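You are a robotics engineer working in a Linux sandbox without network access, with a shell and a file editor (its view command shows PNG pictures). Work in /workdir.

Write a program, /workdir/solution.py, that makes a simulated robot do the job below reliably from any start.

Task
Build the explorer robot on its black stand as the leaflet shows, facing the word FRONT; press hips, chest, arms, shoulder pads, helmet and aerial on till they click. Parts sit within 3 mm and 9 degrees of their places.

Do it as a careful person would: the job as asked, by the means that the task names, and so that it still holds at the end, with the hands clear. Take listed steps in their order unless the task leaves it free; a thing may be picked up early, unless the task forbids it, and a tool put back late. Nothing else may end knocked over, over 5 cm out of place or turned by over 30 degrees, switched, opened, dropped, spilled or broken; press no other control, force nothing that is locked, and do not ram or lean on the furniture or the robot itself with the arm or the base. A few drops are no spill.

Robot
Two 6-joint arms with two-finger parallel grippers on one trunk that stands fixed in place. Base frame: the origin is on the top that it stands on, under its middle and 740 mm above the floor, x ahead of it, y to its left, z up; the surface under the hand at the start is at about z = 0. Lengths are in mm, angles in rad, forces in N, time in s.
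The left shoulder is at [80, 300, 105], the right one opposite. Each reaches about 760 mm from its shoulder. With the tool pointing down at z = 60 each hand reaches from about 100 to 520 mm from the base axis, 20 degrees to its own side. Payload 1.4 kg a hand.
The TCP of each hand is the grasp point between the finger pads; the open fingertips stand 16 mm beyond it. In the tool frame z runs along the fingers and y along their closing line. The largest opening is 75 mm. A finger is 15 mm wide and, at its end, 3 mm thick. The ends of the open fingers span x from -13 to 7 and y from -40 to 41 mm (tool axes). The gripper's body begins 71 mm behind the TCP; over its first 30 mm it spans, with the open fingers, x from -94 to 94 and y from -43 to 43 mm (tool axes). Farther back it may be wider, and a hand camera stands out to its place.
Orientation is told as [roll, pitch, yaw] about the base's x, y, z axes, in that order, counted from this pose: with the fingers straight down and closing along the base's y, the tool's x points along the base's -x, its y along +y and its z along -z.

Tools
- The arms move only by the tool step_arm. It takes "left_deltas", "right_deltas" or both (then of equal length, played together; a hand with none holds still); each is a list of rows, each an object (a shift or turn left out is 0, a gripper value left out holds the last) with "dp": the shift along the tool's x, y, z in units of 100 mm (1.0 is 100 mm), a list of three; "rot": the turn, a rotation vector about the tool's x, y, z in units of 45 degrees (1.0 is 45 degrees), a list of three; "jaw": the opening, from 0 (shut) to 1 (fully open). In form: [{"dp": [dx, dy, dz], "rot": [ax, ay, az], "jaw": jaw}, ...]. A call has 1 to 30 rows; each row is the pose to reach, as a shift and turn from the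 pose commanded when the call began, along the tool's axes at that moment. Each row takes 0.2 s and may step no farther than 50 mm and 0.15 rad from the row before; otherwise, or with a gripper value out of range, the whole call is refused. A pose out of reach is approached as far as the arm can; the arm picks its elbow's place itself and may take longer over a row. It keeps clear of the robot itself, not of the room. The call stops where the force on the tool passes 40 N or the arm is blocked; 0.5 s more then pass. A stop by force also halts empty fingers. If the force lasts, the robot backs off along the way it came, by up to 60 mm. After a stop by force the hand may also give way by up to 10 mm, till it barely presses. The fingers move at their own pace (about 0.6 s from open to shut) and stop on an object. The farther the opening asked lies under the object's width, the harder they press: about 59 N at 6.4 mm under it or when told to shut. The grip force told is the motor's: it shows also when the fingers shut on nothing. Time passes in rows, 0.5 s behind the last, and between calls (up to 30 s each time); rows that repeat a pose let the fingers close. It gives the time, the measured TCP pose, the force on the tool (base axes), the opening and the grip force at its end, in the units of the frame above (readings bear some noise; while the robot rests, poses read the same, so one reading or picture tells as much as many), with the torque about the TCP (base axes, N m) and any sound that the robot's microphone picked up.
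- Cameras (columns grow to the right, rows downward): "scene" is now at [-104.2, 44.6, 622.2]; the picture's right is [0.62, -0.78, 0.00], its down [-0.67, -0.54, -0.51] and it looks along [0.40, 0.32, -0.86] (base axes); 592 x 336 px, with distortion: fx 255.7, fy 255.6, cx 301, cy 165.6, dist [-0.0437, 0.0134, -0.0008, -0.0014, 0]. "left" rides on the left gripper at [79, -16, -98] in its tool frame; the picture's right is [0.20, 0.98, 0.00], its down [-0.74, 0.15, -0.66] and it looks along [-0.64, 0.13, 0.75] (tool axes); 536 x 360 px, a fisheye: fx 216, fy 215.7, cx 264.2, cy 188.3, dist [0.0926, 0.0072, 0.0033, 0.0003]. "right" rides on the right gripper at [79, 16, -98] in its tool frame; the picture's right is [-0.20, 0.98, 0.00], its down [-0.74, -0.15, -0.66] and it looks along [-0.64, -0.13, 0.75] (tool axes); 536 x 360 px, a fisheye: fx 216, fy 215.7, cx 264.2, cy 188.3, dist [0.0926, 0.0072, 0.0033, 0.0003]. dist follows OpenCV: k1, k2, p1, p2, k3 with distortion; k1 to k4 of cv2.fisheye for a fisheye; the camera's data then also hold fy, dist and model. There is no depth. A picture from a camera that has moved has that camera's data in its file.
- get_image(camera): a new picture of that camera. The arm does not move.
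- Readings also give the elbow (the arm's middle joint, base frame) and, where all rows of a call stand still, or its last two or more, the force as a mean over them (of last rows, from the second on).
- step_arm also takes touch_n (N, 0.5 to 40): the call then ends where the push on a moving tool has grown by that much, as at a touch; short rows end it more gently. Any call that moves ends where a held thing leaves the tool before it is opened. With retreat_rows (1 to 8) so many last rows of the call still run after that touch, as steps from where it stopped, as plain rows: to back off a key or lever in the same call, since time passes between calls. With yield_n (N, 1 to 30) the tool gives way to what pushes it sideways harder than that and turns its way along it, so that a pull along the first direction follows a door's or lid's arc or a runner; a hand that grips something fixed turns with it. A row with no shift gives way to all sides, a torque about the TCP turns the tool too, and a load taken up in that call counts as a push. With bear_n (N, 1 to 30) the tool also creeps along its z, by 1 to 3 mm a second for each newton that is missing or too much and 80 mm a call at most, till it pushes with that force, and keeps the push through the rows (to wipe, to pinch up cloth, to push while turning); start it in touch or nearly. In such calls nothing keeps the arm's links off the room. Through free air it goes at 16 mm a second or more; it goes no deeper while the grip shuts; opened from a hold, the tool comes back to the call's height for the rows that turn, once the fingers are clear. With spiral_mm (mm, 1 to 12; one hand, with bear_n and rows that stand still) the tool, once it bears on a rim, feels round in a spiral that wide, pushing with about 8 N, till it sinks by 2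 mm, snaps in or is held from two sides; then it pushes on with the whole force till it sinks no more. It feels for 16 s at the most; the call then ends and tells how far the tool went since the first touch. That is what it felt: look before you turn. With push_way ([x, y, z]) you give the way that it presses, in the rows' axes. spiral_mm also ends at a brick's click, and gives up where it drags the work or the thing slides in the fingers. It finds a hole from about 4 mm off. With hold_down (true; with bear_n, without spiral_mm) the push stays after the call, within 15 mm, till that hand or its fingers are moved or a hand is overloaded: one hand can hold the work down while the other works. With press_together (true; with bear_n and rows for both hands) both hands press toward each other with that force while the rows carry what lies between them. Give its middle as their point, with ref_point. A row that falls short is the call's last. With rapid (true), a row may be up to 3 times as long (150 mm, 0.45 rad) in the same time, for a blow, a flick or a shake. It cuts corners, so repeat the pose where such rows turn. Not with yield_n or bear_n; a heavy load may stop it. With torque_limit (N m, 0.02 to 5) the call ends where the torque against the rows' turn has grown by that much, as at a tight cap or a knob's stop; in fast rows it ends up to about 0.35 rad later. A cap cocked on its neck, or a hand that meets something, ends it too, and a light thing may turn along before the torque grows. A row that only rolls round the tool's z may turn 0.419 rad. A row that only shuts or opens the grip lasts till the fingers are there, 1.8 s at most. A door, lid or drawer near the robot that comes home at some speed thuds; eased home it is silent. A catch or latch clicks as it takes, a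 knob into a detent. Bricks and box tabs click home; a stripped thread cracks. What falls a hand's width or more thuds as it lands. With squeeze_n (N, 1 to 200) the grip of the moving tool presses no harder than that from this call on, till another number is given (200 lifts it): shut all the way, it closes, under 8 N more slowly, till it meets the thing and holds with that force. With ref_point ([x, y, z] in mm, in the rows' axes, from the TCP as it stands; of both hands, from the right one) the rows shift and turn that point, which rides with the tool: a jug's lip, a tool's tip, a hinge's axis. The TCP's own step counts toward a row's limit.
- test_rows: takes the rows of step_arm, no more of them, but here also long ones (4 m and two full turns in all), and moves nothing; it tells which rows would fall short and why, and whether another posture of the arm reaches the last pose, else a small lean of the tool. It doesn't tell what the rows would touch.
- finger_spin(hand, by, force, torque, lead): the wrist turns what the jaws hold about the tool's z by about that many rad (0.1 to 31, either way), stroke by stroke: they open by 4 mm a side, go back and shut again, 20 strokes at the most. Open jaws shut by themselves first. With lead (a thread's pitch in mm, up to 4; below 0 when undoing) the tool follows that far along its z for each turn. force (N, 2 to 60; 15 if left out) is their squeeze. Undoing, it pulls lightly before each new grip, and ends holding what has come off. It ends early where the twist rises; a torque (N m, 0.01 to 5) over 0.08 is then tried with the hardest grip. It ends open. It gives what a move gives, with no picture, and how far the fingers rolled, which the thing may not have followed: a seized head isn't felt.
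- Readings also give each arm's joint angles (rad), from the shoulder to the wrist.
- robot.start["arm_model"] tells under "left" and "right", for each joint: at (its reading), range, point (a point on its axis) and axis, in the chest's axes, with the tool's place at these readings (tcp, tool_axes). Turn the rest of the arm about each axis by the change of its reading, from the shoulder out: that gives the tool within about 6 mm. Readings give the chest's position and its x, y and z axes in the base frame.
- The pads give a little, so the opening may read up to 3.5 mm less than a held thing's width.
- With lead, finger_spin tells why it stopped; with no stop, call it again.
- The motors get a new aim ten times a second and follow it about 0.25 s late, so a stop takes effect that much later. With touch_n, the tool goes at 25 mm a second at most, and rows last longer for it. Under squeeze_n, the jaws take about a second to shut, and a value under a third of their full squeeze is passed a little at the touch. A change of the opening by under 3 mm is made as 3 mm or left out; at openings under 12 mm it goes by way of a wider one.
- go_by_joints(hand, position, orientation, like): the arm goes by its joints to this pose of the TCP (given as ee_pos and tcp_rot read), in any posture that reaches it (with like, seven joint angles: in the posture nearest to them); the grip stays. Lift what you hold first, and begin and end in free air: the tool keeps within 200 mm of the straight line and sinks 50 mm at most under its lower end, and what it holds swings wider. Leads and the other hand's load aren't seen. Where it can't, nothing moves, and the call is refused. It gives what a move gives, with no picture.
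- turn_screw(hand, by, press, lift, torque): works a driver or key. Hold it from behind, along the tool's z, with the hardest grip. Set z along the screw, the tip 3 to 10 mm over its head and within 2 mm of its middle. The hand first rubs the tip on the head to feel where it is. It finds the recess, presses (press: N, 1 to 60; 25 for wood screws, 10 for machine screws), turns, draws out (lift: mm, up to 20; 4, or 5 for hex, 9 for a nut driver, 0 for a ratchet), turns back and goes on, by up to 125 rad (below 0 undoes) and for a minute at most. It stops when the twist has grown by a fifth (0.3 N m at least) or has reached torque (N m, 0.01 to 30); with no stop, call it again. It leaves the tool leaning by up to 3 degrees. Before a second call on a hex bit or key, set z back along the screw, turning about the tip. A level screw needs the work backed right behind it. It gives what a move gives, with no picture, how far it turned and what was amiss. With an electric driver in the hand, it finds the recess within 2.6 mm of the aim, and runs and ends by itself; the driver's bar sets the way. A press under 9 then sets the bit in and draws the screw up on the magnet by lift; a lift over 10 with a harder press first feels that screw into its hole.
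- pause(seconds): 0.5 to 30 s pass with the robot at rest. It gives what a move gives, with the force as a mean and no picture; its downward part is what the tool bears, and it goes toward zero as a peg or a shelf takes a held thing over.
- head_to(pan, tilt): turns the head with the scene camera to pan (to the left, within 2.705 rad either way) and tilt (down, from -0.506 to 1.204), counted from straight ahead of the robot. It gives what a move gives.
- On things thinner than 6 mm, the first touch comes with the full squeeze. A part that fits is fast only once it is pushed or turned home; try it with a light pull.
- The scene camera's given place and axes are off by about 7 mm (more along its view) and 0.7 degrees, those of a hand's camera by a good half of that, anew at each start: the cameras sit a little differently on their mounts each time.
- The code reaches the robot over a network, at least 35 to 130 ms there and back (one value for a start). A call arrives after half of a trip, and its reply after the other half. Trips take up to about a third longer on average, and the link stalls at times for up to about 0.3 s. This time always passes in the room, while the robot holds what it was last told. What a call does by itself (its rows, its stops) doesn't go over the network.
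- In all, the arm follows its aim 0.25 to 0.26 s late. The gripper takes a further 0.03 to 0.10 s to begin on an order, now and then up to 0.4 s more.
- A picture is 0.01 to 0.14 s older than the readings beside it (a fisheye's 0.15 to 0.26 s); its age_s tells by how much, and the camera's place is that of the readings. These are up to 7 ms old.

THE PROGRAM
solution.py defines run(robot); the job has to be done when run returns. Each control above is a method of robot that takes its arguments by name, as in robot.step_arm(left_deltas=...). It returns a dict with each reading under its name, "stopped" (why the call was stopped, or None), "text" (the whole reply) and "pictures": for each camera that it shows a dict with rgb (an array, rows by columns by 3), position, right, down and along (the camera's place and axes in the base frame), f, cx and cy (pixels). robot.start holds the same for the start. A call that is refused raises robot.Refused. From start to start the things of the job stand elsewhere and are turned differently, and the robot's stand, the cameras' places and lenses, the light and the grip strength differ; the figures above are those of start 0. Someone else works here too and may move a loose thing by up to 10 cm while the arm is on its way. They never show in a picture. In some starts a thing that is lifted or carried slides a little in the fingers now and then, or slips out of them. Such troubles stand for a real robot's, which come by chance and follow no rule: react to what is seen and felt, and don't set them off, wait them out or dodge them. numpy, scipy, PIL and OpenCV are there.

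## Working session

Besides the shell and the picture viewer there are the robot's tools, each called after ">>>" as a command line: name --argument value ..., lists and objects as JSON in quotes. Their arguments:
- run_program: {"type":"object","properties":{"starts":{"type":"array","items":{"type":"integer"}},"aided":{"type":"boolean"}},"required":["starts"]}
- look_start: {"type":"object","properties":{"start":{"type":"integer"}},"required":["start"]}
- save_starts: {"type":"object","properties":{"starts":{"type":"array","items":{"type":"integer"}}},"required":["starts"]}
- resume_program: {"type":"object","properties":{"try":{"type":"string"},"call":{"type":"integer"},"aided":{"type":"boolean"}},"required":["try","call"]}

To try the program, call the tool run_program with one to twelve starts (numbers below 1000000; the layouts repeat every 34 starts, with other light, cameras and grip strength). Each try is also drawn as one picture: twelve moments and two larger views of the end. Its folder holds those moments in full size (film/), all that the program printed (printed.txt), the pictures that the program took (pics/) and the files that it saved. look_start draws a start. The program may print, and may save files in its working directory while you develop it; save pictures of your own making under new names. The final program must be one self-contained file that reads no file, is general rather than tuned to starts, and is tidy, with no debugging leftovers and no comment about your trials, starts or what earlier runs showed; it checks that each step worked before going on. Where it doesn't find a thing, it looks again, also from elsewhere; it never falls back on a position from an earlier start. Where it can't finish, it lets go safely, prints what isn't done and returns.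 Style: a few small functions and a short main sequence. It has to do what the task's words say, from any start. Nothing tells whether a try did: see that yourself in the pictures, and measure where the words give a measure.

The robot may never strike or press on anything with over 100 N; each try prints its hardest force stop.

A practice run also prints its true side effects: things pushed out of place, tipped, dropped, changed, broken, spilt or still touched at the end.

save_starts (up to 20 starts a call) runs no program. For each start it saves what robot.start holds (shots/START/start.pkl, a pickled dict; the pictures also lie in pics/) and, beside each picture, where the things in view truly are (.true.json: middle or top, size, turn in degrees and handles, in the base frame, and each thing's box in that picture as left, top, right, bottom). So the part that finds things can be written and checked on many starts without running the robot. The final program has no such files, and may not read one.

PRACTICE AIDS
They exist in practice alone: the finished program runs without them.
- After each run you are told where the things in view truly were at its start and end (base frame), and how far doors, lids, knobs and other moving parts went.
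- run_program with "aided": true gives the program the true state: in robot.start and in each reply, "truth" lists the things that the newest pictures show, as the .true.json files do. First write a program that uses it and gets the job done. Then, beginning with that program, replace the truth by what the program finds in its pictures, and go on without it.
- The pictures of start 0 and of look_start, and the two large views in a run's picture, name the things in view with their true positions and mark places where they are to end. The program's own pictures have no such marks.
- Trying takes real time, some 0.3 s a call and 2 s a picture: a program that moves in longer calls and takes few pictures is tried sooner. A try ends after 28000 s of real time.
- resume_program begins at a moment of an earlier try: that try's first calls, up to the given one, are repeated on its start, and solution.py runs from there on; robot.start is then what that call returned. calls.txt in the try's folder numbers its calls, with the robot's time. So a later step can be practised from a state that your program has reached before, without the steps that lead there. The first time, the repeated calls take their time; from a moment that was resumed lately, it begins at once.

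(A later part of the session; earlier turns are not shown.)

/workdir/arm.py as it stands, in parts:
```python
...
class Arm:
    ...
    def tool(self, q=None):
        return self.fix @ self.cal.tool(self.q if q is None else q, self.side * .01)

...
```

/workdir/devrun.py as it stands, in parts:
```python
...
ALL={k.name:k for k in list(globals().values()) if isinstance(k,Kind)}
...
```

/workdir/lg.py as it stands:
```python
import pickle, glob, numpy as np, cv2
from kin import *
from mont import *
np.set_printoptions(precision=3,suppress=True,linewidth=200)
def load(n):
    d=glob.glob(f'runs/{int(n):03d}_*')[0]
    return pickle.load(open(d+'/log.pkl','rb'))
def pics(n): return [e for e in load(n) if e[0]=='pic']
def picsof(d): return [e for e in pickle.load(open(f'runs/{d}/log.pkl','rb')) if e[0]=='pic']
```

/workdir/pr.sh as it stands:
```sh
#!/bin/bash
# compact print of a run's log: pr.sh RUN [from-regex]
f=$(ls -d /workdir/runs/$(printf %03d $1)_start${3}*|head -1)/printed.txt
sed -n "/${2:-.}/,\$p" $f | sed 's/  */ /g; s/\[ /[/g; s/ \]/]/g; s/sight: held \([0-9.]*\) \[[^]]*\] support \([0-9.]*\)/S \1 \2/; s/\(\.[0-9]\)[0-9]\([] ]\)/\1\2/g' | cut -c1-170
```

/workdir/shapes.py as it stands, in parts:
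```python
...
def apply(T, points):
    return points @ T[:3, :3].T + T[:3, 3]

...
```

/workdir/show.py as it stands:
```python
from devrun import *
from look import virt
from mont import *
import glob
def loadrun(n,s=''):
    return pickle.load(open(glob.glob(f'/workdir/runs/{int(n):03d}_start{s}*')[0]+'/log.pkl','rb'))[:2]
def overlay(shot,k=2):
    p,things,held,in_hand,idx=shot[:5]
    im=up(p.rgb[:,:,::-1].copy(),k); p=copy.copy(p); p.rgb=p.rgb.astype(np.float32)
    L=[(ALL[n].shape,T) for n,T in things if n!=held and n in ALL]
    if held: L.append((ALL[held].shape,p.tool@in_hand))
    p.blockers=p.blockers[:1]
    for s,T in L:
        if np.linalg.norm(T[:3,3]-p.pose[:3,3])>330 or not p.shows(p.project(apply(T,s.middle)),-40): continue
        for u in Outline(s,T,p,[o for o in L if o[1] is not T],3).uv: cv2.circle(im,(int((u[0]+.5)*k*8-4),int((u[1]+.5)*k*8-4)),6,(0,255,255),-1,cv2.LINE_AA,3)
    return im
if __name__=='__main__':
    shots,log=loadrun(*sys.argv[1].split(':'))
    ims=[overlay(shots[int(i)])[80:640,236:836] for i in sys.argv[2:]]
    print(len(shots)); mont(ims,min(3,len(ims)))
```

View /workdir/runs/020_start2/film.png

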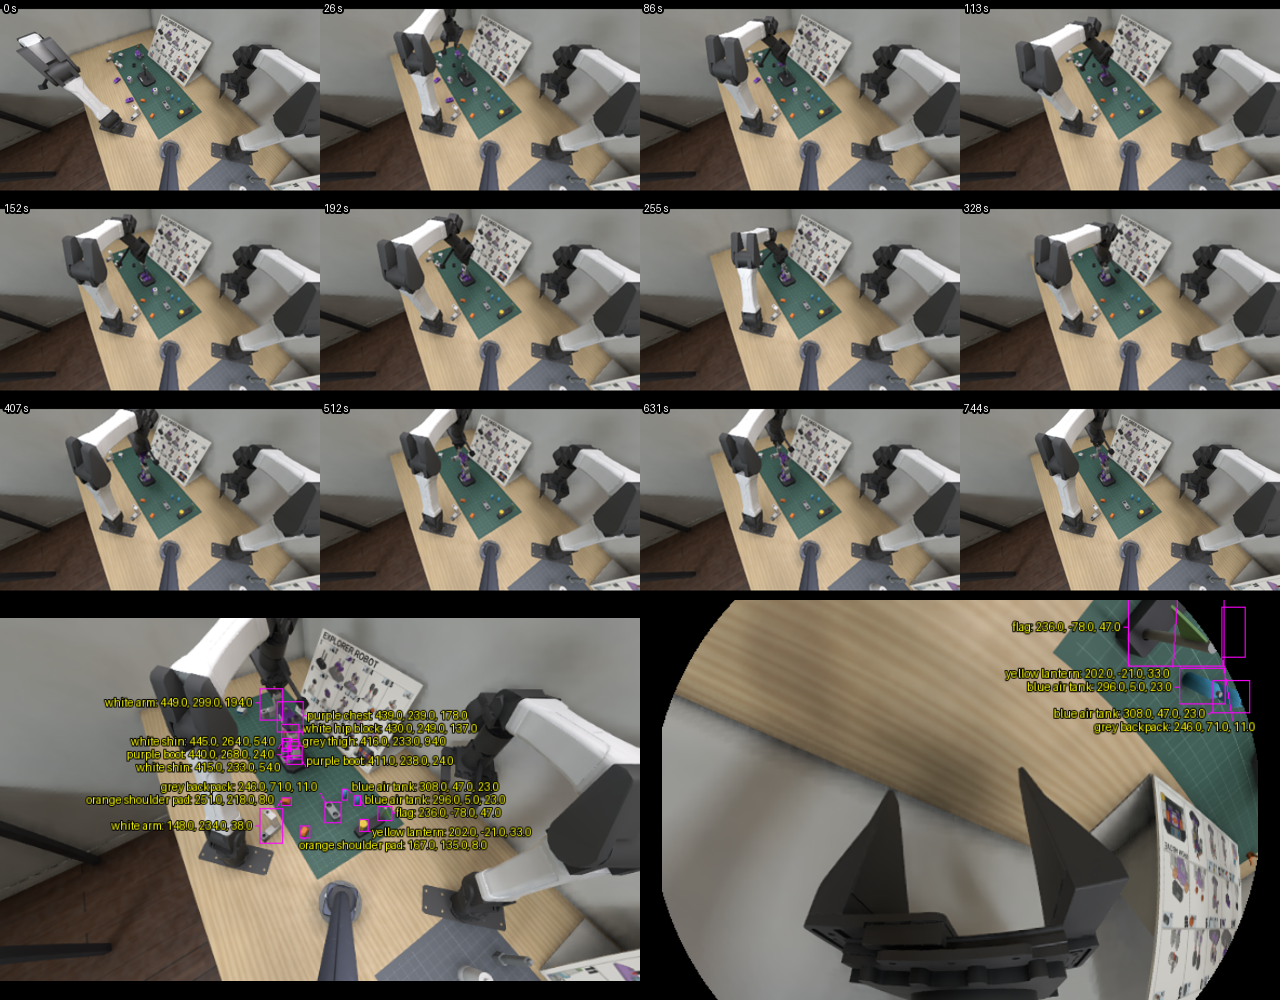

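```bash
cd /workdir; cat > t31.py <<'E'
from show import *
shots,log=loadrun(*sys.argv[1].split(':'))
print([(i,s[2],s[4]) for i,s in enumerate(shots) if s[2] and sys.argv[2] in s[2]])
E
python t31.py 20:2 arm; cat mont.py look.py | head -40
```

```text
[(52, 'right arm', 243), (53, 'right arm', 256), (54, 'right arm', 267), (55, 'right arm', 278), (56, 'right arm', 297), (57, 'right arm', 300), (58, 'right arm', 311), (59, 'right arm', 322), (60, 'right arm', 341), (61, 'right arm', 354), (62, 'right arm', 365), (63, 'right arm', 376), (64, 'right arm', 395), (65, 'right arm', 399), (66, 'right arm', 403), (67, 'right arm', 414), (68, 'right arm', 424), (69, 'right arm', 437), (70, 'right arm', 448), (71, 'right arm', 459), (72, 'right arm', 478), (73, 'right arm', 482)]
import cv2, numpy as np, glob, sys
def mont(ims,cols,out='v/a.png'):
    h=max(i.shape[0] for i in ims); w=max(i.shape[1] for i in ims)
    ims=[np.pad(i,((0,h-i.shape[0]),(0,w-i.shape[1]),(0,0))) for i in ims]
    while len(ims)%cols: ims.append(ims[0]*0)
    cv2.imwrite(out,np.vstack([np.hstack(ims[i:i+cols]) for i in range(0,len(ims),cols)]))
def up(im,k): return cv2.resize(im,None,fx=k,fy=k,interpolation=cv2.INTER_CUBIC)
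from lg import *
from calib import *
import json
def virt(p,c,half,N=260):
    o=p.pose[:3,3]; z=c-o; d=np.linalg.norm(z); z/=d; x=np.cross(z,[0,0,1]); x/=np.linalg.norm(x); y=np.cross(z,x)
    g=(np.arange(N)+.5)/N*2*half-half
    P=c+g[None,:,None]*x+g[:,None,None]*y
    uv=p.project(P).astype(np.float32)
    im=cv2.remap(p.rgb,uv,None,cv2.INTER_CUBIC)
    def pr(Q):
        v=Q-o; w=v*(d/(v@z))[...,None]
        return (np.stack([w@x,w@y],-1)+half)/(2*half)*N-.5
    return np.clip(im,0,255).astype(np.uint8)[:,:,::-1].copy(),pr
OFF={'012_start0':np.array([-12.1,-5.4,0]),'012_start2':np.array([-4.5,-2.3,0])}
def dataset(d):
    out,cal,mat=pickle.load(open(f'posed_{d}.pkl','rb')); n=int(d.split('start')[1])
    tr=json.load(open(f'runs/007_start{n}/truth.json'))
    from shapes import gripper
    for o in out: o[1].pose[2,3]+=.3; o[1].blockers=[(gripper(77),o[1].pose@inv(cal.mount()))]
    off=np.r_[cal.x[18:20],0]+OFF.get(d,0)
    return out,tr,off,cal
def views(name,ds=('012_start0','012_start2')):
    V=[]
    for d in ds:
        out,tr,off,cal=dataset(d)
        for t in tr:
            if name in t['name']:
                ps=[o[1] for o in out if o[2] and o[0]==t['name']+str(t['centre'])]
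                if ps: V.append((t,np.array(t['centre'])+off,ps))
    return V
if __name__=='__main__':
    import sys
    ims=[]
```

```bash
cd /workdir; python show.py 20:2 52 53 54 55 65 67
```

```text
74
```

View /workdir/v/a.png

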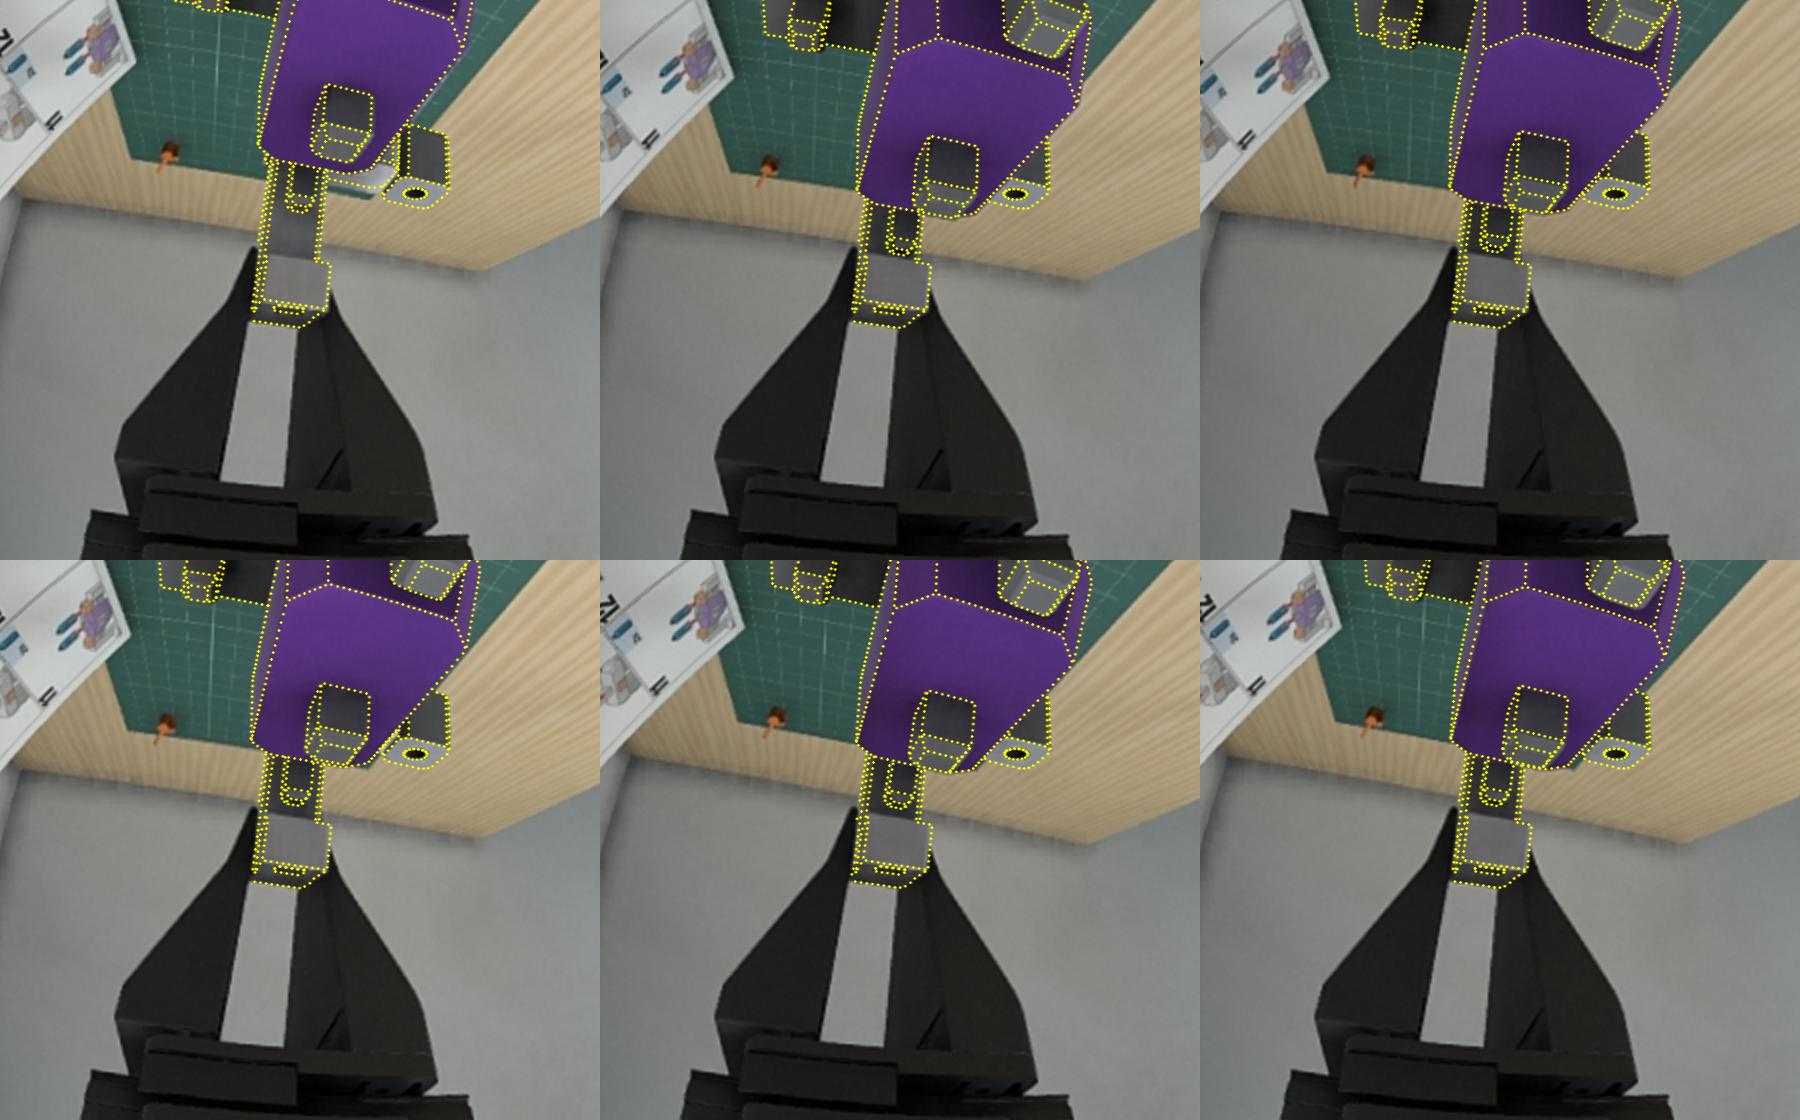

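```bash
cd /workdir; cat t15.py; python t15.py 20:2 240 297
```

```text
from show import *
def cmds(log):
    cmd=None; rows=[]
    for i,(n,kw,r) in enumerate(log):
        if n=='go_by_joints': cmd=pose(Rot.from_euler('xyz',kw['orientation']).as_matrix()@DOWN,kw['position'])
        if n=='step_arm' and 'left_deltas' in kw:
            Ts=[cmd@pose(turn(np.array(d['rot'])*np.pi/4),np.array(d['dp'])*100) for d in kw['left_deltas']]; cmd=Ts[-1]
            rows.append((i,[ik(T) for T in Ts],ik(readpose(r)),r))
    return rows
if __name__=='__main__':
    shots,log=loadrun(sys.argv[1]); rows=cmds(log)
    np.set_printoptions(precision=0,suppress=True,linewidth=200); prev=None
    for i,aims,q,r in rows:
        if int(sys.argv[2])<=i<int(sys.argv[3]): print(i,len(aims),'first',(aims[0]-prev)*1000,'moved',(q-prev)*1000,'lag',(aims[-1]-q)*1000,r['left_wrist_force'])
        prev=qTraceback (most recent call last):
  File "/workdir/t15.py", line 11, in <module>
    shots,log=loadrun(sys.argv[1]); rows=cmds(log)
              ~~~~~~~^^^^^^^^^^^^^
  File "/workdir/show.py", line 6, in loadrun
    return pickle.load(open(glob.glob(f'/workdir/runs/{int(n):03d}_start{s}*')[0]+'/log.pkl','rb'))[:2]
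                                                       ~~~^^^
ValueError: invalid literal for int() with base 10: '20:2'
```

```bash
cd /workdir; sed -i "s/loadrun(sys.argv\[1\])/loadrun(*sys.argv[1].split(':'))/; s/print(i,len(aims),/print(i,len(aims),'q4 %.2f'%q[3],/" t15.py; python t15.py 20:2 240 297
```

```text
240 6 q4 0.95 first [ -3.  29. -54.  44.  -3.   3.] moved [  -0.   35. -164.  135.    2.    3.] lag [-2. 18. -7.  4. -3.  2.] [-3.4, -1.3, -0.7]
241 28 q4 1.35 first [ -2. -17. -36.  22.  -5.  -9.] moved [ 605. -572.  372.  402.  236.  492.] lag [  2. -26.  14.   6.  11.   4.] [1.2, -0.4, 0.2]
243 4 q4 1.29 first [  4. -34.  50. -41.  11.  -3.] moved [  1. -22.  76. -57.   4.  -8.] lag [  5. -28.  13. -13.   7.  -6.] [2.3, 0.4, 0.6]
244 3 q4 1.29 first [ -0.   0.  -5.   2. -34.   0.] moved [-2.  0.  2. -0. -5.  1.] lag [ 2. -0. -7.  2.  5. -1.] [-1.2, 0.2, -1.6]
245 3 q4 1.29 first [ -0.   0.  -5. -23. -33.   0.] moved [-1.  1. -2.  2. -2.  1.] lag [ 1. -1. -3.  0.  2. -1.] [-1.3, -0.2, -2.0]
246 3 q4 1.29 first [ -0.   0.  -5.   2. -32.   0.] moved [-1.  0. -1.  0. -0. -1.] lag [ 1. -0. -4.  2.  0.  1.] [-1.5, -0.2, -2.7]
247 3 q4 1.29 first [ -0.   0.  -5.   2. -38.   0.] moved [-0. -2.  3. -3. -1. -1.] lag [ 0.  2. -8.  5.  1.  1.] [-0.7, 0.5, -1.4]
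248 3 q4 1.29 first [ -0.   0.  -5.   2. -40.   0.] moved [-1.  1. -3.  2. -0. -0.] lag [ 1. -1. -2.  0.  0.  0.] [-1.1, 0.1, -1.2]
249 3 q4 1.29 first [  0.   0.  -5.   2. -48.   0.] moved [ 0.  0. -0.  0.  0.  0.] lag [-0. -0. -5.  2. -0. -0.] [-0.3, 0.7, -1.2]
250 3 q4 1.30 first [ -0.   0.  -5.   2. -50.   0.] moved [-1.  1. -3.  2. -2. -0.] lag [ 1. -1. -2.  0.  2.  0.] [-1.1, 0.5, -2.2]
251 3 q4 1.30 first [ -0.   0.  -5.   2. -52.   0.] moved [ 0.  0. -0.  0.  0.  0.] lag [-0. -0. -5.  2. -0. -0.] [-0.5, 1.6, -1.9]
252 3 q4 1.30 first [ -0.   0.  -5.   2. -54.   0.] moved [ 0.  1. -2.  1.  0.  1.] lag [-0. -1. -3.  1. -0. -1.] [-1.0, 0.6, -1.1]
253 3 q4 1.30 first [ -0.   0.  -5.   2. -54.   0.] moved [ 1. -0. -1.  0. -1.  1.] lag [-1.  0. -4.  2.  1. -1.] [-1.2, 0.9, -1.5]
254 7 q4 1.29 first [-0. 13. -5.  2. -0.  0.] moved [ 0.  9.  2. -3.  0. -2.] lag [-0. 18. -7.  5. -0.  2.] [-1.6, -0.2, -0.8]
256 3 q4 1.30 first [-0.  0. -5. 48. -0.  0.] moved [-1.  1. -3.  6.  1.  1.] lag [ 1. -1. -2. -4. -1. -1.] [-2.3, 1.0, -2.3]
257 3 q4 1.30 first [-0.  0. -5. 42.  0.  0.] moved [ 1.  0. -1.  1.  0.  1.] lag [-1. -0. -4.  1. -0. -1.] [-1.0, 0.2, -1.8]
258 3 q4 1.30 first [-0.  0. -5. 45. -0.  0.] moved [ 0. -1.  1. -1. -1. -2.] lag [-0.  1. -6.  3.  1.  2.] [-1.2, -1.2, -1.4]
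259 3 q4 1.30 first [-0.  0. -5. 48. -0.  0.] moved [ 0.  1. -2.  3.  2.  2.] lag [-0. -1. -3. -1. -2. -2.] [-1.3, 0.5, -0.9]
260 3 q4 1.31 first [-0.  0. -5. 49. -0.  0.] moved [-0.  1. -2.  3.  1.  0.] lag [ 0. -1. -3. -1. -1. -0.] [-2.0, 0.5, -1.5]
261 3 q4 1.31 first [-0.  0. -5. 51. -0.  0.] moved [-2. -1.  0.  1.  0. -1.] lag [ 2.  1. -5.  1. -0.  1.] [-0.7, -0.4, -2.1]
262 3 q4 1.31 first [ -0.   0.  -5.  52. -31.   0.] moved [-1. -0.  0.  0.  0.  0.] lag [ 1.  0. -5.  2. -0. -0.] [-1.3, 0.4, -2.0]
263 3 q4 1.31 first [ -0.   0.  -5.  54. -38.   0.] moved [ 0. -0. -0. -0. -0. -1.] lag [-0.  0. -5.  2.  0.  1.] [-0.6, -0.5, -2.0]
264 3 q4 1.31 first [ -0.   0.  -5.  57. -40.   0.] moved [-1. -1.  2. -1. -0. -0.] lag [ 1.  1. -7.  3.  0.  0.] [-0.8, 0.9, -1.4]
265 3 q4 1.31 first [ -0.   0.  -5.  59. -48.   0.] moved [ 0. -0. -0.  0.  0.  0.] lag [-0.  0. -5.  2. -0. -0.] [-1.1, 0.2, -2.1]
267 3 q4 1.31 first [ -0.   0.  -5.  35. -29.   0.] moved [ 1.  0. -0.  0.  0.  1.] lag [-1. -0. -5.  2. -0. -1.] [-1.2, 1.4, -1.9]
268 3 q4 1.31 first [ -0.   0.  -5.  38. -30.   0.] moved [0. 0. 0. 0. 0. 0.] lag [-0.  0. -5.  2. -0.  0.] [-0.5, 0.2, -1.4]
269 3 q4 1.31 first [ -0.   0.  -5.  41. -33.   0.] moved [ 1. -0.  0.  0. -0. -0.] lag [-1.  0. -5.  2.  0.  0.] [-0.7, 0.6, -1.2]
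270 3 q4 1.31 first [ -0.   0.  -5.  44. -32.   0.] moved [ 1.  0.  0. -0.  0.  1.] lag [-1. -0. -5.  2. -0. -1.] [-0.3, 0.0, -0.8]
271 3 q4 1.31 first [-0.  0. -5. 47. -0.  0.] moved [-1.  0. -0.  0.  0.  0.] lag [ 1. -0. -5.  2. -0. -0.] [-1.1, 0.6, -2.0]
272 3 q4 1.31 first [ -0.   0.  -5.  50. -36.   0.] moved [-1. -0.  0. -0. -0. -1.] lag [ 1.  0. -5.  2.  0.  1.] [-0.9, 0.2, -1.2]
273 3 q4 1.31 first [ -0.   0.  -5.  52. -41.   0.] moved [-0.  1. -2.  1. -0. -0.] lag [ 0. -1. -3.  1.  0.  0.] [-1.0, 0.2, -1.3]
274 3 q4 1.31 first [ -0.   0.  -5.  57. -46.   0.] moved [0. 0. 0. 0. 0. 0.] lag [-0.  0. -5.  2. -0.  0.] [-1.5, 0.5, -0.8]
275 3 q4 1.31 first [ -0.   0.  -5.  60. -49.   0.] moved [-1.  1. -3.  2. -2. -0.] lag [ 1. -1. -2. -0.  2.  0.] [-1.4, 0.3, -0.5]
276 3 q4 1.31 first [ -0.   0.  -5.  62. -50.   0.] moved [-1. -2. -3.  0. -1.  0.] lag [ 1.  2. -2.  2.  1. -0.] [-0.9, 0.6, -0.7]
278 3 q4 1.31 first [ -0.   0.  -5.  40. -32.   0.] moved [ 0.  1. -2.  2. -1.  1.] lag [-0. -1. -3.  0.  1. -1.] [-0.9, 1.4, -1.8]
279 3 q4 1.31 first [ -0.   0.  -5.  43. -32.   0.] moved [-0. -0.  0. -0. -0. -0.] lag [ 0.  0. -5.  2.  0.  0.] [-0.9, 0.2, -1.3]
280 3 q4 1.31 first [ -0.   0.  -5.  46. -36.   0.] moved [-1. -0. -0.  0. -0. -1.] lag [ 1.  0. -5.  2.  0.  1.] [-1.6, 0.3, -1.3]
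281 3 q4 1.31 first [ -0.   0.  -5.  49. -41.   0.] moved [-0. -1.  1. -1. -0. -1.] lag [ 0.  1. -6.  3.  0.  1.] [-0.8, 0.4, -1.6]
282 3 q4 1.31 first [ -0.   0.  -5.  51. -47.   0.] moved [0. 0. 0. 0. 0. 0.] lag [-0.  0. -5.  2.  0.  0.] [-0.7, -0.1, -1.7]
283 3 q4 1.31 first [ -0.   0.  -5.  54. -50.   0.] moved [-0.  2. -3.  3. -0.  2.] lag [ 0. -2. -2. -1.  0. -2.] [-1.1, 0.8, -2.3]
284 3 q4 1.32 first [ -0.   0.  -5.  57. -53.   0.] moved [ 0.  0. -0.  0.  0.  0.] lag [-0. -0. -5.  2. -0. -0.] [-0.8, -0.6, -0.9]
285 3 q4 1.31 first [ -0.   0.  -5.  60. -55.   0.] moved [-1. -2.  2. -2. -2. -1.] lag [ 1.  2. -7.  4.  2.  1.] [-1.0, 0.8, -0.8]
286 3 q4 1.32 first [ -0.   0.  -5.  62. -58.   0.] moved [-1.  2. -3.  2. -2. -0.] lag [ 1. -2. -2. -0.  2.  0.] [-0.2, -0.4, -1.0]
287 3 q4 1.32 first [ -0.   0.  -5.  62. -60.   0.] moved [ 0.  0. -0.  0. -1.  0.] lag [-0. -0. -5.  2.  1. -0.] [-1.6, 1.1, -2.6]
288 10 q4 1.33 first [-0. 13. -5.  2. -0.  0.] moved [ -1.  28. -13.  12.   0.   0.] lag [ 1. 27.  8. 13. -0. -0.] [-2.5, 0.3, 1.3]
289 2 q4 1.34 first [  0.  19.  14.  72. -19.  -7.] moved [ 3. -1.  1.  9.  0.  1.] lag [ -3.  19.  13.  63. -20.  -8.] [-0.1, 0.3, 1.8]
290 2 q4 1.34 first [-12.  21.  10.  22.  13.  -7.] moved [-5.  2. -5.  1.  0. -2.] lag [-7. 19. 15. 20. 13. -5.] [-1.7, -0.4, 2.5]
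291 2 q4 1.33 first [  2.  22.  12. -31. -18.  12.] moved [ 2.  0.  2. -6. -0.  2.] lag [ -1.  22.  10. -25. -18.  10.] [-3.5, 0.0, 2.1]
292 2 q4 1.34 first [  8.  20.  13.  16. -51.   9.] moved [ 4.  1. -3.  5. -7.  2.] lag [  5.  18.  16.  11. -44.   8.] [-1.5, 1.0, 1.9]
293 2 q4 1.33 first [ -4.  18.  16.  16. -11.  -1.] moved [-4. -2.  3. -2.  3. -3.] lag [ -0.  20.  14.  18. -14.   2.] [-0.1, 1.1, 2.2]
294 2 q4 1.33 first [ 0.  0. -5.  2.  0.  0.] moved [-0. -1. -1. -0.  2. -1.] lag [ 0.  1. -4.  2. -2.  1.] [-1.0, -0.4, -0.1]
295 6 q4 1.42 first [  3.  27. -50.  37.  11. -10.] moved [   1.   33. -122.   82.    1.   -3.] lag [  2.  24. -31.  27.  10.  -8.] [-1.8, -0.1, -1.8]
```

```bash
cd /workdir; cat > t32.py <<'E'
from show import *
shots,log=loadrun(*sys.argv[1].split(':'))
R=rz(np.radians(-135))
for i in range(int(sys.argv[2]),int(sys.argv[3])):
    p,things,held,in_hand,idx=shots[i]
    tr=log[idx-1][2].get('truth') or []
    if i==int(sys.argv[2]): print([t for t in tr if 'chest' in t['name']])
    ch=[t for t in tr if 'chest' in t['name']]; ar=[t for t in tr if 'white arm' in t['name'] and t['centre'][2]>100]
    if not ch or not ar: continue
    C=[T for n,T in things if n=='chest'][0]; A=p.tool@in_hand
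    est=apply(A,ALL[held].shape.middle)-apply(C,CHEST.shape.middle)
    print(i,'true',(np.array(ar[0]['centre'])-ch[0]['centre'])@R,'est',est@R,ar[0]['yaw'],ch[0]['yaw'],ar[0].get('tilt'),ar[0]['size'],ar[0]['foot_top_z'], 'chest',apply(C,CHEST.shape.middle), ch[0]['centre'])
print(RIGHT_ARM.shape.low,RIGHT_ARM.shape.high,CHEST.shape.low,CHEST.shape.high)
E
python t32.py 20:2 52 74;  python t31.py 20:3 arm | cut -c1-100
```

```text
[{'name': 'purple chest', 'centre': [439.0, 239.0, 178.0], 'size': [93.0, 65.0, 58.0], 'yaw': -136.0, 'tilt': 0, 'foot_top_z': [149.0, 207.0]}]
52 true [-50.912 -32.527  16.   ] est [-50.516 -31.601  16.627] -135.0 -136.0 1 [37.0, 65.0, 75.0] [156.0, 232.0] chest [443.565 228.784 177.298] [439.0, 239.0, 178.0]
53 true [-50.912 -31.113   3.   ] est [-51.39  -30.055   3.578] -135.0 -136.0 1 [37.0, 65.0, 75.0] [143.0, 219.0] chest [442.955 228.802 177.298] [439.0, 239.0, 178.0]
54 true [-50.205 -33.234   4.   ] est [-51.051 -32.049   4.432] -135.0 -136.0 2 [37.0, 65.0, 75.0] [143.0, 220.0] chest [442.873 229.222 177.299] [439.0, 239.0, 178.0]
55 true [-50.205 -33.234   6.   ] est [-50.91  -31.96    6.358] -135.0 -136.0 1 [37.0, 65.0, 75.0] [145.0, 222.0] chest [442.951 229.497 177.299] [439.0, 239.0, 178.0]
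56 true [-50.912 -32.527  17.   ] est [-51.58  -31.407  17.757] -134.0 -136.0 3 [37.0, 65.0, 75.0] [156.0, 234.0] chest [442.982 229.366 177.3  ] [439.0, 239.0, 178.0]
57 true [-52.326 -32.527   0.   ] est [-52.427 -30.799   0.54 ] -134.0 -136.0 2 [37.0, 65.0, 75.0] [139.0, 217.0] chest [443.051 229.275 177.3  ] [439.0, 239.0, 178.0]
58 true [-50.205 -33.234   0.   ] est [-51.025 -32.047   0.231] -135.0 -136.0 2 [37.0, 65.0, 75.0] [139.0, 217.0] chest [442.817 228.808 177.3  ] [439.0, 239.0, 178.0]
59 true [-50.205 -33.234   0.   ] est [-51.077 -32.094   0.669] -134.0 -136.0 2 [37.0, 65.0, 75.0] [139.0, 217.0] chest [442.673 229.087 177.301] [439.0, 239.0, 178.0]
60 true [-50.912 -32.527  18.   ] est [-52.067 -31.261  18.066] -134.0 -136.0 3 [37.0, 65.0, 75.0] [157.0, 235.0] chest [442.662 229.15  177.302] [439.0, 239.0, 178.0]
61 true [-50.205 -31.82    1.   ] est [-51.592 -30.931   1.552] -134.0 -136.0 2 [37.0, 65.0, 75.0] [141.0, 217.0] chest [442.947 229.143 177.302] [439.0, 239.0, 178.0]
62 true [-50.205 -33.234   2.   ] est [-50.881 -31.74    2.432] -134.0 -136.0 2 [37.0, 65.0, 75.0] [142.0, 218.0] chest [442.869 229.226 177.303] [439.0, 239.0, 178.0]
63 true [-50.205 -33.234   2.   ] est [-51.485 -32.335   2.052] -134.0 -136.0 3 [37.0, 65.0, 75.0] [141.0, 218.0] chest [442.665 229.041 177.303] [439.0, 239.0, 178.0]
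64 true [-50.912 -32.527  16.   ] est [-52.41  -31.042  16.745] -134.0 -136.0 4 [37.0, 65.0, 75.0] [156.0, 233.0] chest [442.764 229.328 177.304] [439.0, 239.0, 178.0]
65 true [-49.497 -31.113   5.   ] est [-50.763 -30.391   4.903] -134.0 -136.0 2 [37.0, 65.0, 75.0] [144.0, 221.0] chest [442.942 228.953 177.304] [439.0, 239.0, 178.0]
66 true [-50.205 -33.234   5.   ] est [-50.965 -31.805   5.212] -134.0 -136.0 1 [37.0, 65.0, 75.0] [145.0, 221.0] chest [442.969 229.125 177.305] [439.0, 239.0, 178.0]
67 true [-49.497 -32.527   5.   ] est [-51.104 -31.894   5.407] -134.0 -136.0 2 [37.0, 65.0, 75.0] [145.0, 222.0] chest [442.742 228.951 177.305] [439.0, 239.0, 178.0]
68 true [-50.205 -31.82   15.   ] est [-50.937 -30.116  15.451] -134.0 -136.0 1 [37.0, 65.0, 75.0] [155.0, 231.0] chest [442.722 229.522 177.306] [439.0, 239.0, 178.0]
69 true [-50.205 -31.82    3.   ] est [-51.277 -30.483   2.965] -134.0 -136.0 2 [37.0, 65.0, 75.0] [142.0, 219.0] chest [442.792 229.132 177.306] [439.0, 239.0, 178.0]
70 true [-50.205 -31.82    2.   ] est [-51.001 -30.802   2.582] -134.0 -136.0 2 [37.0, 65.0, 75.0] [142.0, 218.0] chest [442.75  229.365 177.307] [439.0, 239.0, 178.0]
71 true [-50.205 -31.82    2.   ] est [-50.875 -30.836   2.698] -134.0 -136.0 3 [37.0, 65.0, 75.0] [142.0, 219.0] chest [442.783 229.436 177.308] [439.0, 239.0, 178.0]
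72 true [-51.619 -31.82   16.   ] est [-52.386 -30.238  16.321] -134.0 -136.0 4 [37.0, 65.0, 75.0] [155.0, 233.0] chest [442.658 229.065 177.308] [439.0, 239.0, 178.0]
73 true [-49.497 -35.355   4.   ] est [-50.655 -33.903   4.437] -134.0 -136.0 1 [37.0, 65.0, 75.0] [144.0, 220.0] chest [442.744 228.859 177.308] [439.0, 239.0, 178.0]
[-28.2 -54.    0. ] [ 8.   11.   75.05] [-46.3 -21.1   0. ] [46.3 44.  58. ]
[(70, 'right arm', 363), (71, 'right arm', 375), (72, 'right arm', 386), (73, 'right arm', 397), (74
```

```bash
cd /workdir; sed -n '1,3p;232,237p' runs/020_start2/calls.txt | cut -c1-150; ./pr.sh 20 '^9 right' 3 | head -60; ls runs/020_start2 | head -30
```

```text
1 0.8 s go_by_joints
2 2.0 s step_arm
3 4.7 s step_arm
232 423.0 s step_arm
233 425.0 s step_arm
234 425.1 s get_image
235 437.2 s step_arm
236 438.6 s step_arm
237 438.7 s get_image
9 right arm (call 344)
 pinch aerial 6.8 tilt -0.0 tip z 8.0 [0.6 2.2 -0.3] 14.5 15.1
found 23 missing []
 seen right arm cost 3.8 lean 36.0 quality 0.1 [-0.3 0.4 0.0]
 gripped [0.3 -0.6 0.6] -1.0 share 0.2 in hand [-0.4 0.5 -0.3 0.4 -0.0 0.5]
 S 0.2 0.2 [-0.7 -0.0 -0.9] at [-1.1 0.2 17.0] rot [-0.1 0.5 0.0]
 S 0.2 0.2 [0.3 0.4 0.2] at [-1.6 0.7 5.6] rot [-0.8 0.3 0.2]
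 miss [5.9 3.4 -0.4] 9
 S 0.2 0.2 [0.0 0.3 -0.2] at [-1.9 -0.7 5.1] rot [-1.6 0.6 0.4]
 miss [5.5 2.4 -1.6] 9
 S 0.2 0.2 [0.2 0.0 -0.0] at [-2.4 -1.3 5.0] rot [-2.4 0.7 0.5]
 miss [5.3 2.2 -2.3] 9
 engaged [-4.1 -1.7 -0.2] [-2.3 -0.9 2.1]
 coaxed [0. 0. 0.] [-4.8 -2.0 0.4] [-1.6 0.8 0.2]
 S 0.2 0.2 [-0.4 -0.2 0.0] at [-4.9 -1.1 18.2] rot [-3.9 1.4 0.8]
 S 0.2 0.2 [0.2 -0.0 0.0] at [-1.8 1.1 4.8] rot [-1.1 0.5 0.0]
 miss [5.0 3.7 -0.4] 3
 S 0.2 0.2 [-0.0 0.0 -0.0] at [-2.1 -0.2 4.9] rot [-1.6 0.8 0.2]
 miss [5.2 2.8 -1.4] 9
 S 0.2 0.2 [0.1 0.0 -0.0] at [-2.6 -0.9 4.7] rot [-2.4 0.9 0.3]
 miss [4.9 2.6 -2.2] 9
 engaged [-4.2 -0.7 -0.4] [-1.8 0. 2.2]
 coaxed [0. 0. 0.] [-3.7 -0.6 0.3] [-0.5 -0.6 0.1]
 S 0.2 0.2 [-0.2 -0.3 0.0] at [-4.3 -0.6 17.7] rot [-3. 1.6 0.3]
 S 0.2 0.2 [0.0 0.3 0.1] at [-2.7 -0.6 2.8] rot [-1.4 1.1 0.3]
 miss [2.6 3.9 -2.3] 9
 S 0.2 0.2 [-0.1 0.1 -0.2] at [-2.8 -1.5 2.] rot [-2.6 1.3 0.4]
 miss [1.9 3.1 -3.] 9
 S 0.2 0.2 [0.2 -0.0 0.0] at [-3.3 -2.1 1.6] rot [-3.5 1.5 0.5]
 miss [1.5 2.8 -3.8] 9
 engaged [-4.3 -3.0 -0.9] [-2.2 -0.4 2.1]
 coaxed [0. 0. 0.] [-4.1 -2.5 -0.0] [-1.2 0.3 0.9]
 S 0.2 0.2 [-0.2 -0.8 0.2] at [-5.6 -1.9 17.8] rot [-4.8 1.0 0.8]
 S 0.2 0.2 [0.1 0.4 -0.0] at [-0.7 -1.0 5.3] rot [-0.6 -1.1 0.2]
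 miss [6.5 -0.0 -0.5] 6
 S 0.2 0.2 [0.0 0.5 -0.0] at [-1.2 -0.6 5.2] rot [-1.6 -1.2 0.2]
 miss [6.1 0.5 -0.7] 9
 S 0.2 0.2 [-0.1 -0.0 -0.0] at [-1.4 -1.0 5.4] rot [-2.0 -1.2 0.3]
 miss [6.3 0.4 -1.1] 9
 engaged [-3.6 -0.5 -0.4] [-2.2 0.8 0.9]
 coaxed [0. 0. 0.] [-3.3 -0.5 0.4] [-0.7 0.2 0.1]
 S 0.2 0.2 [0.0 -0.7 0.0] at [-2.9 -0.7 18.6] rot [-2.6 -0.3 0.4]
 S 0.2 0.2 [-0.0 0.4 0.1] at [-2.3 1.9 5.0] rot [-1.7 0.3 0.2]
 miss [4.7 4.4 -2.] 9
 S 0.2 0.2 [0.0 -0.2 -0.1] at [-2.4 1.4 4.9] rot [-2.0 0.3 0.3]
 miss [4.6 4.1 -2.3] 9
 S 0.2 0.2 [-0.1 0.2 -0.0] at [-3.0 0.4 4.2] rot [-2.9 0.5 0.4]
 miss [4.0 3.5 -3.4] 9
 engaged [-4.7 0.2 -0.4] [-1.7 0.7 1.9]
 coaxed [0. 0. 0.] [-4.7 -0.0 0.3] [-0.3 -0.1 0.8]
 S 0.2 0.2 [-0.0 -0.3 0.1] at [-4.3 0.8 18.2] rot [-3.5 0.7 0.6]
 S 0.2 0.2 [0.1 0.0 0.1] at [-1.6 -3.4 5.2] rot [-0.5 -1.1 0.0]
 miss [6.1 0.4 -1.3] 1
 S 0.2 0.2 [-0.0 0.1 -0.0] at [-1.1 -3.3 4.6] rot [-1.4 -0.9 0.]
 miss [5.7 0.1 -0.8] 9
 S 0.2 0.1 [-0.0 0.2 -0.1] at [-1.4 -3.1 4.2] rot [-2.1 -1.0 -0.0]
 miss [5.2 0.3 -0.9] 9
 engaged [-3.2 -2.8 -0.5] [-1.8 0.5 1.5]
 coaxed [0. 0. 0.] [-2.9 -2.7 -0.0] [-0.7 -0.4 2.3]
Traceback (most recent call last):
calls.txt
film
film.png
log.pkl
pics
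printed.txt
solution.py
state0.pkl
state1.pkl
state2.pkl
state3.pkl
state4.pkl
state5.pkl
state6.pkl
state7.pkl
state8.pkl
state9.pkl
```

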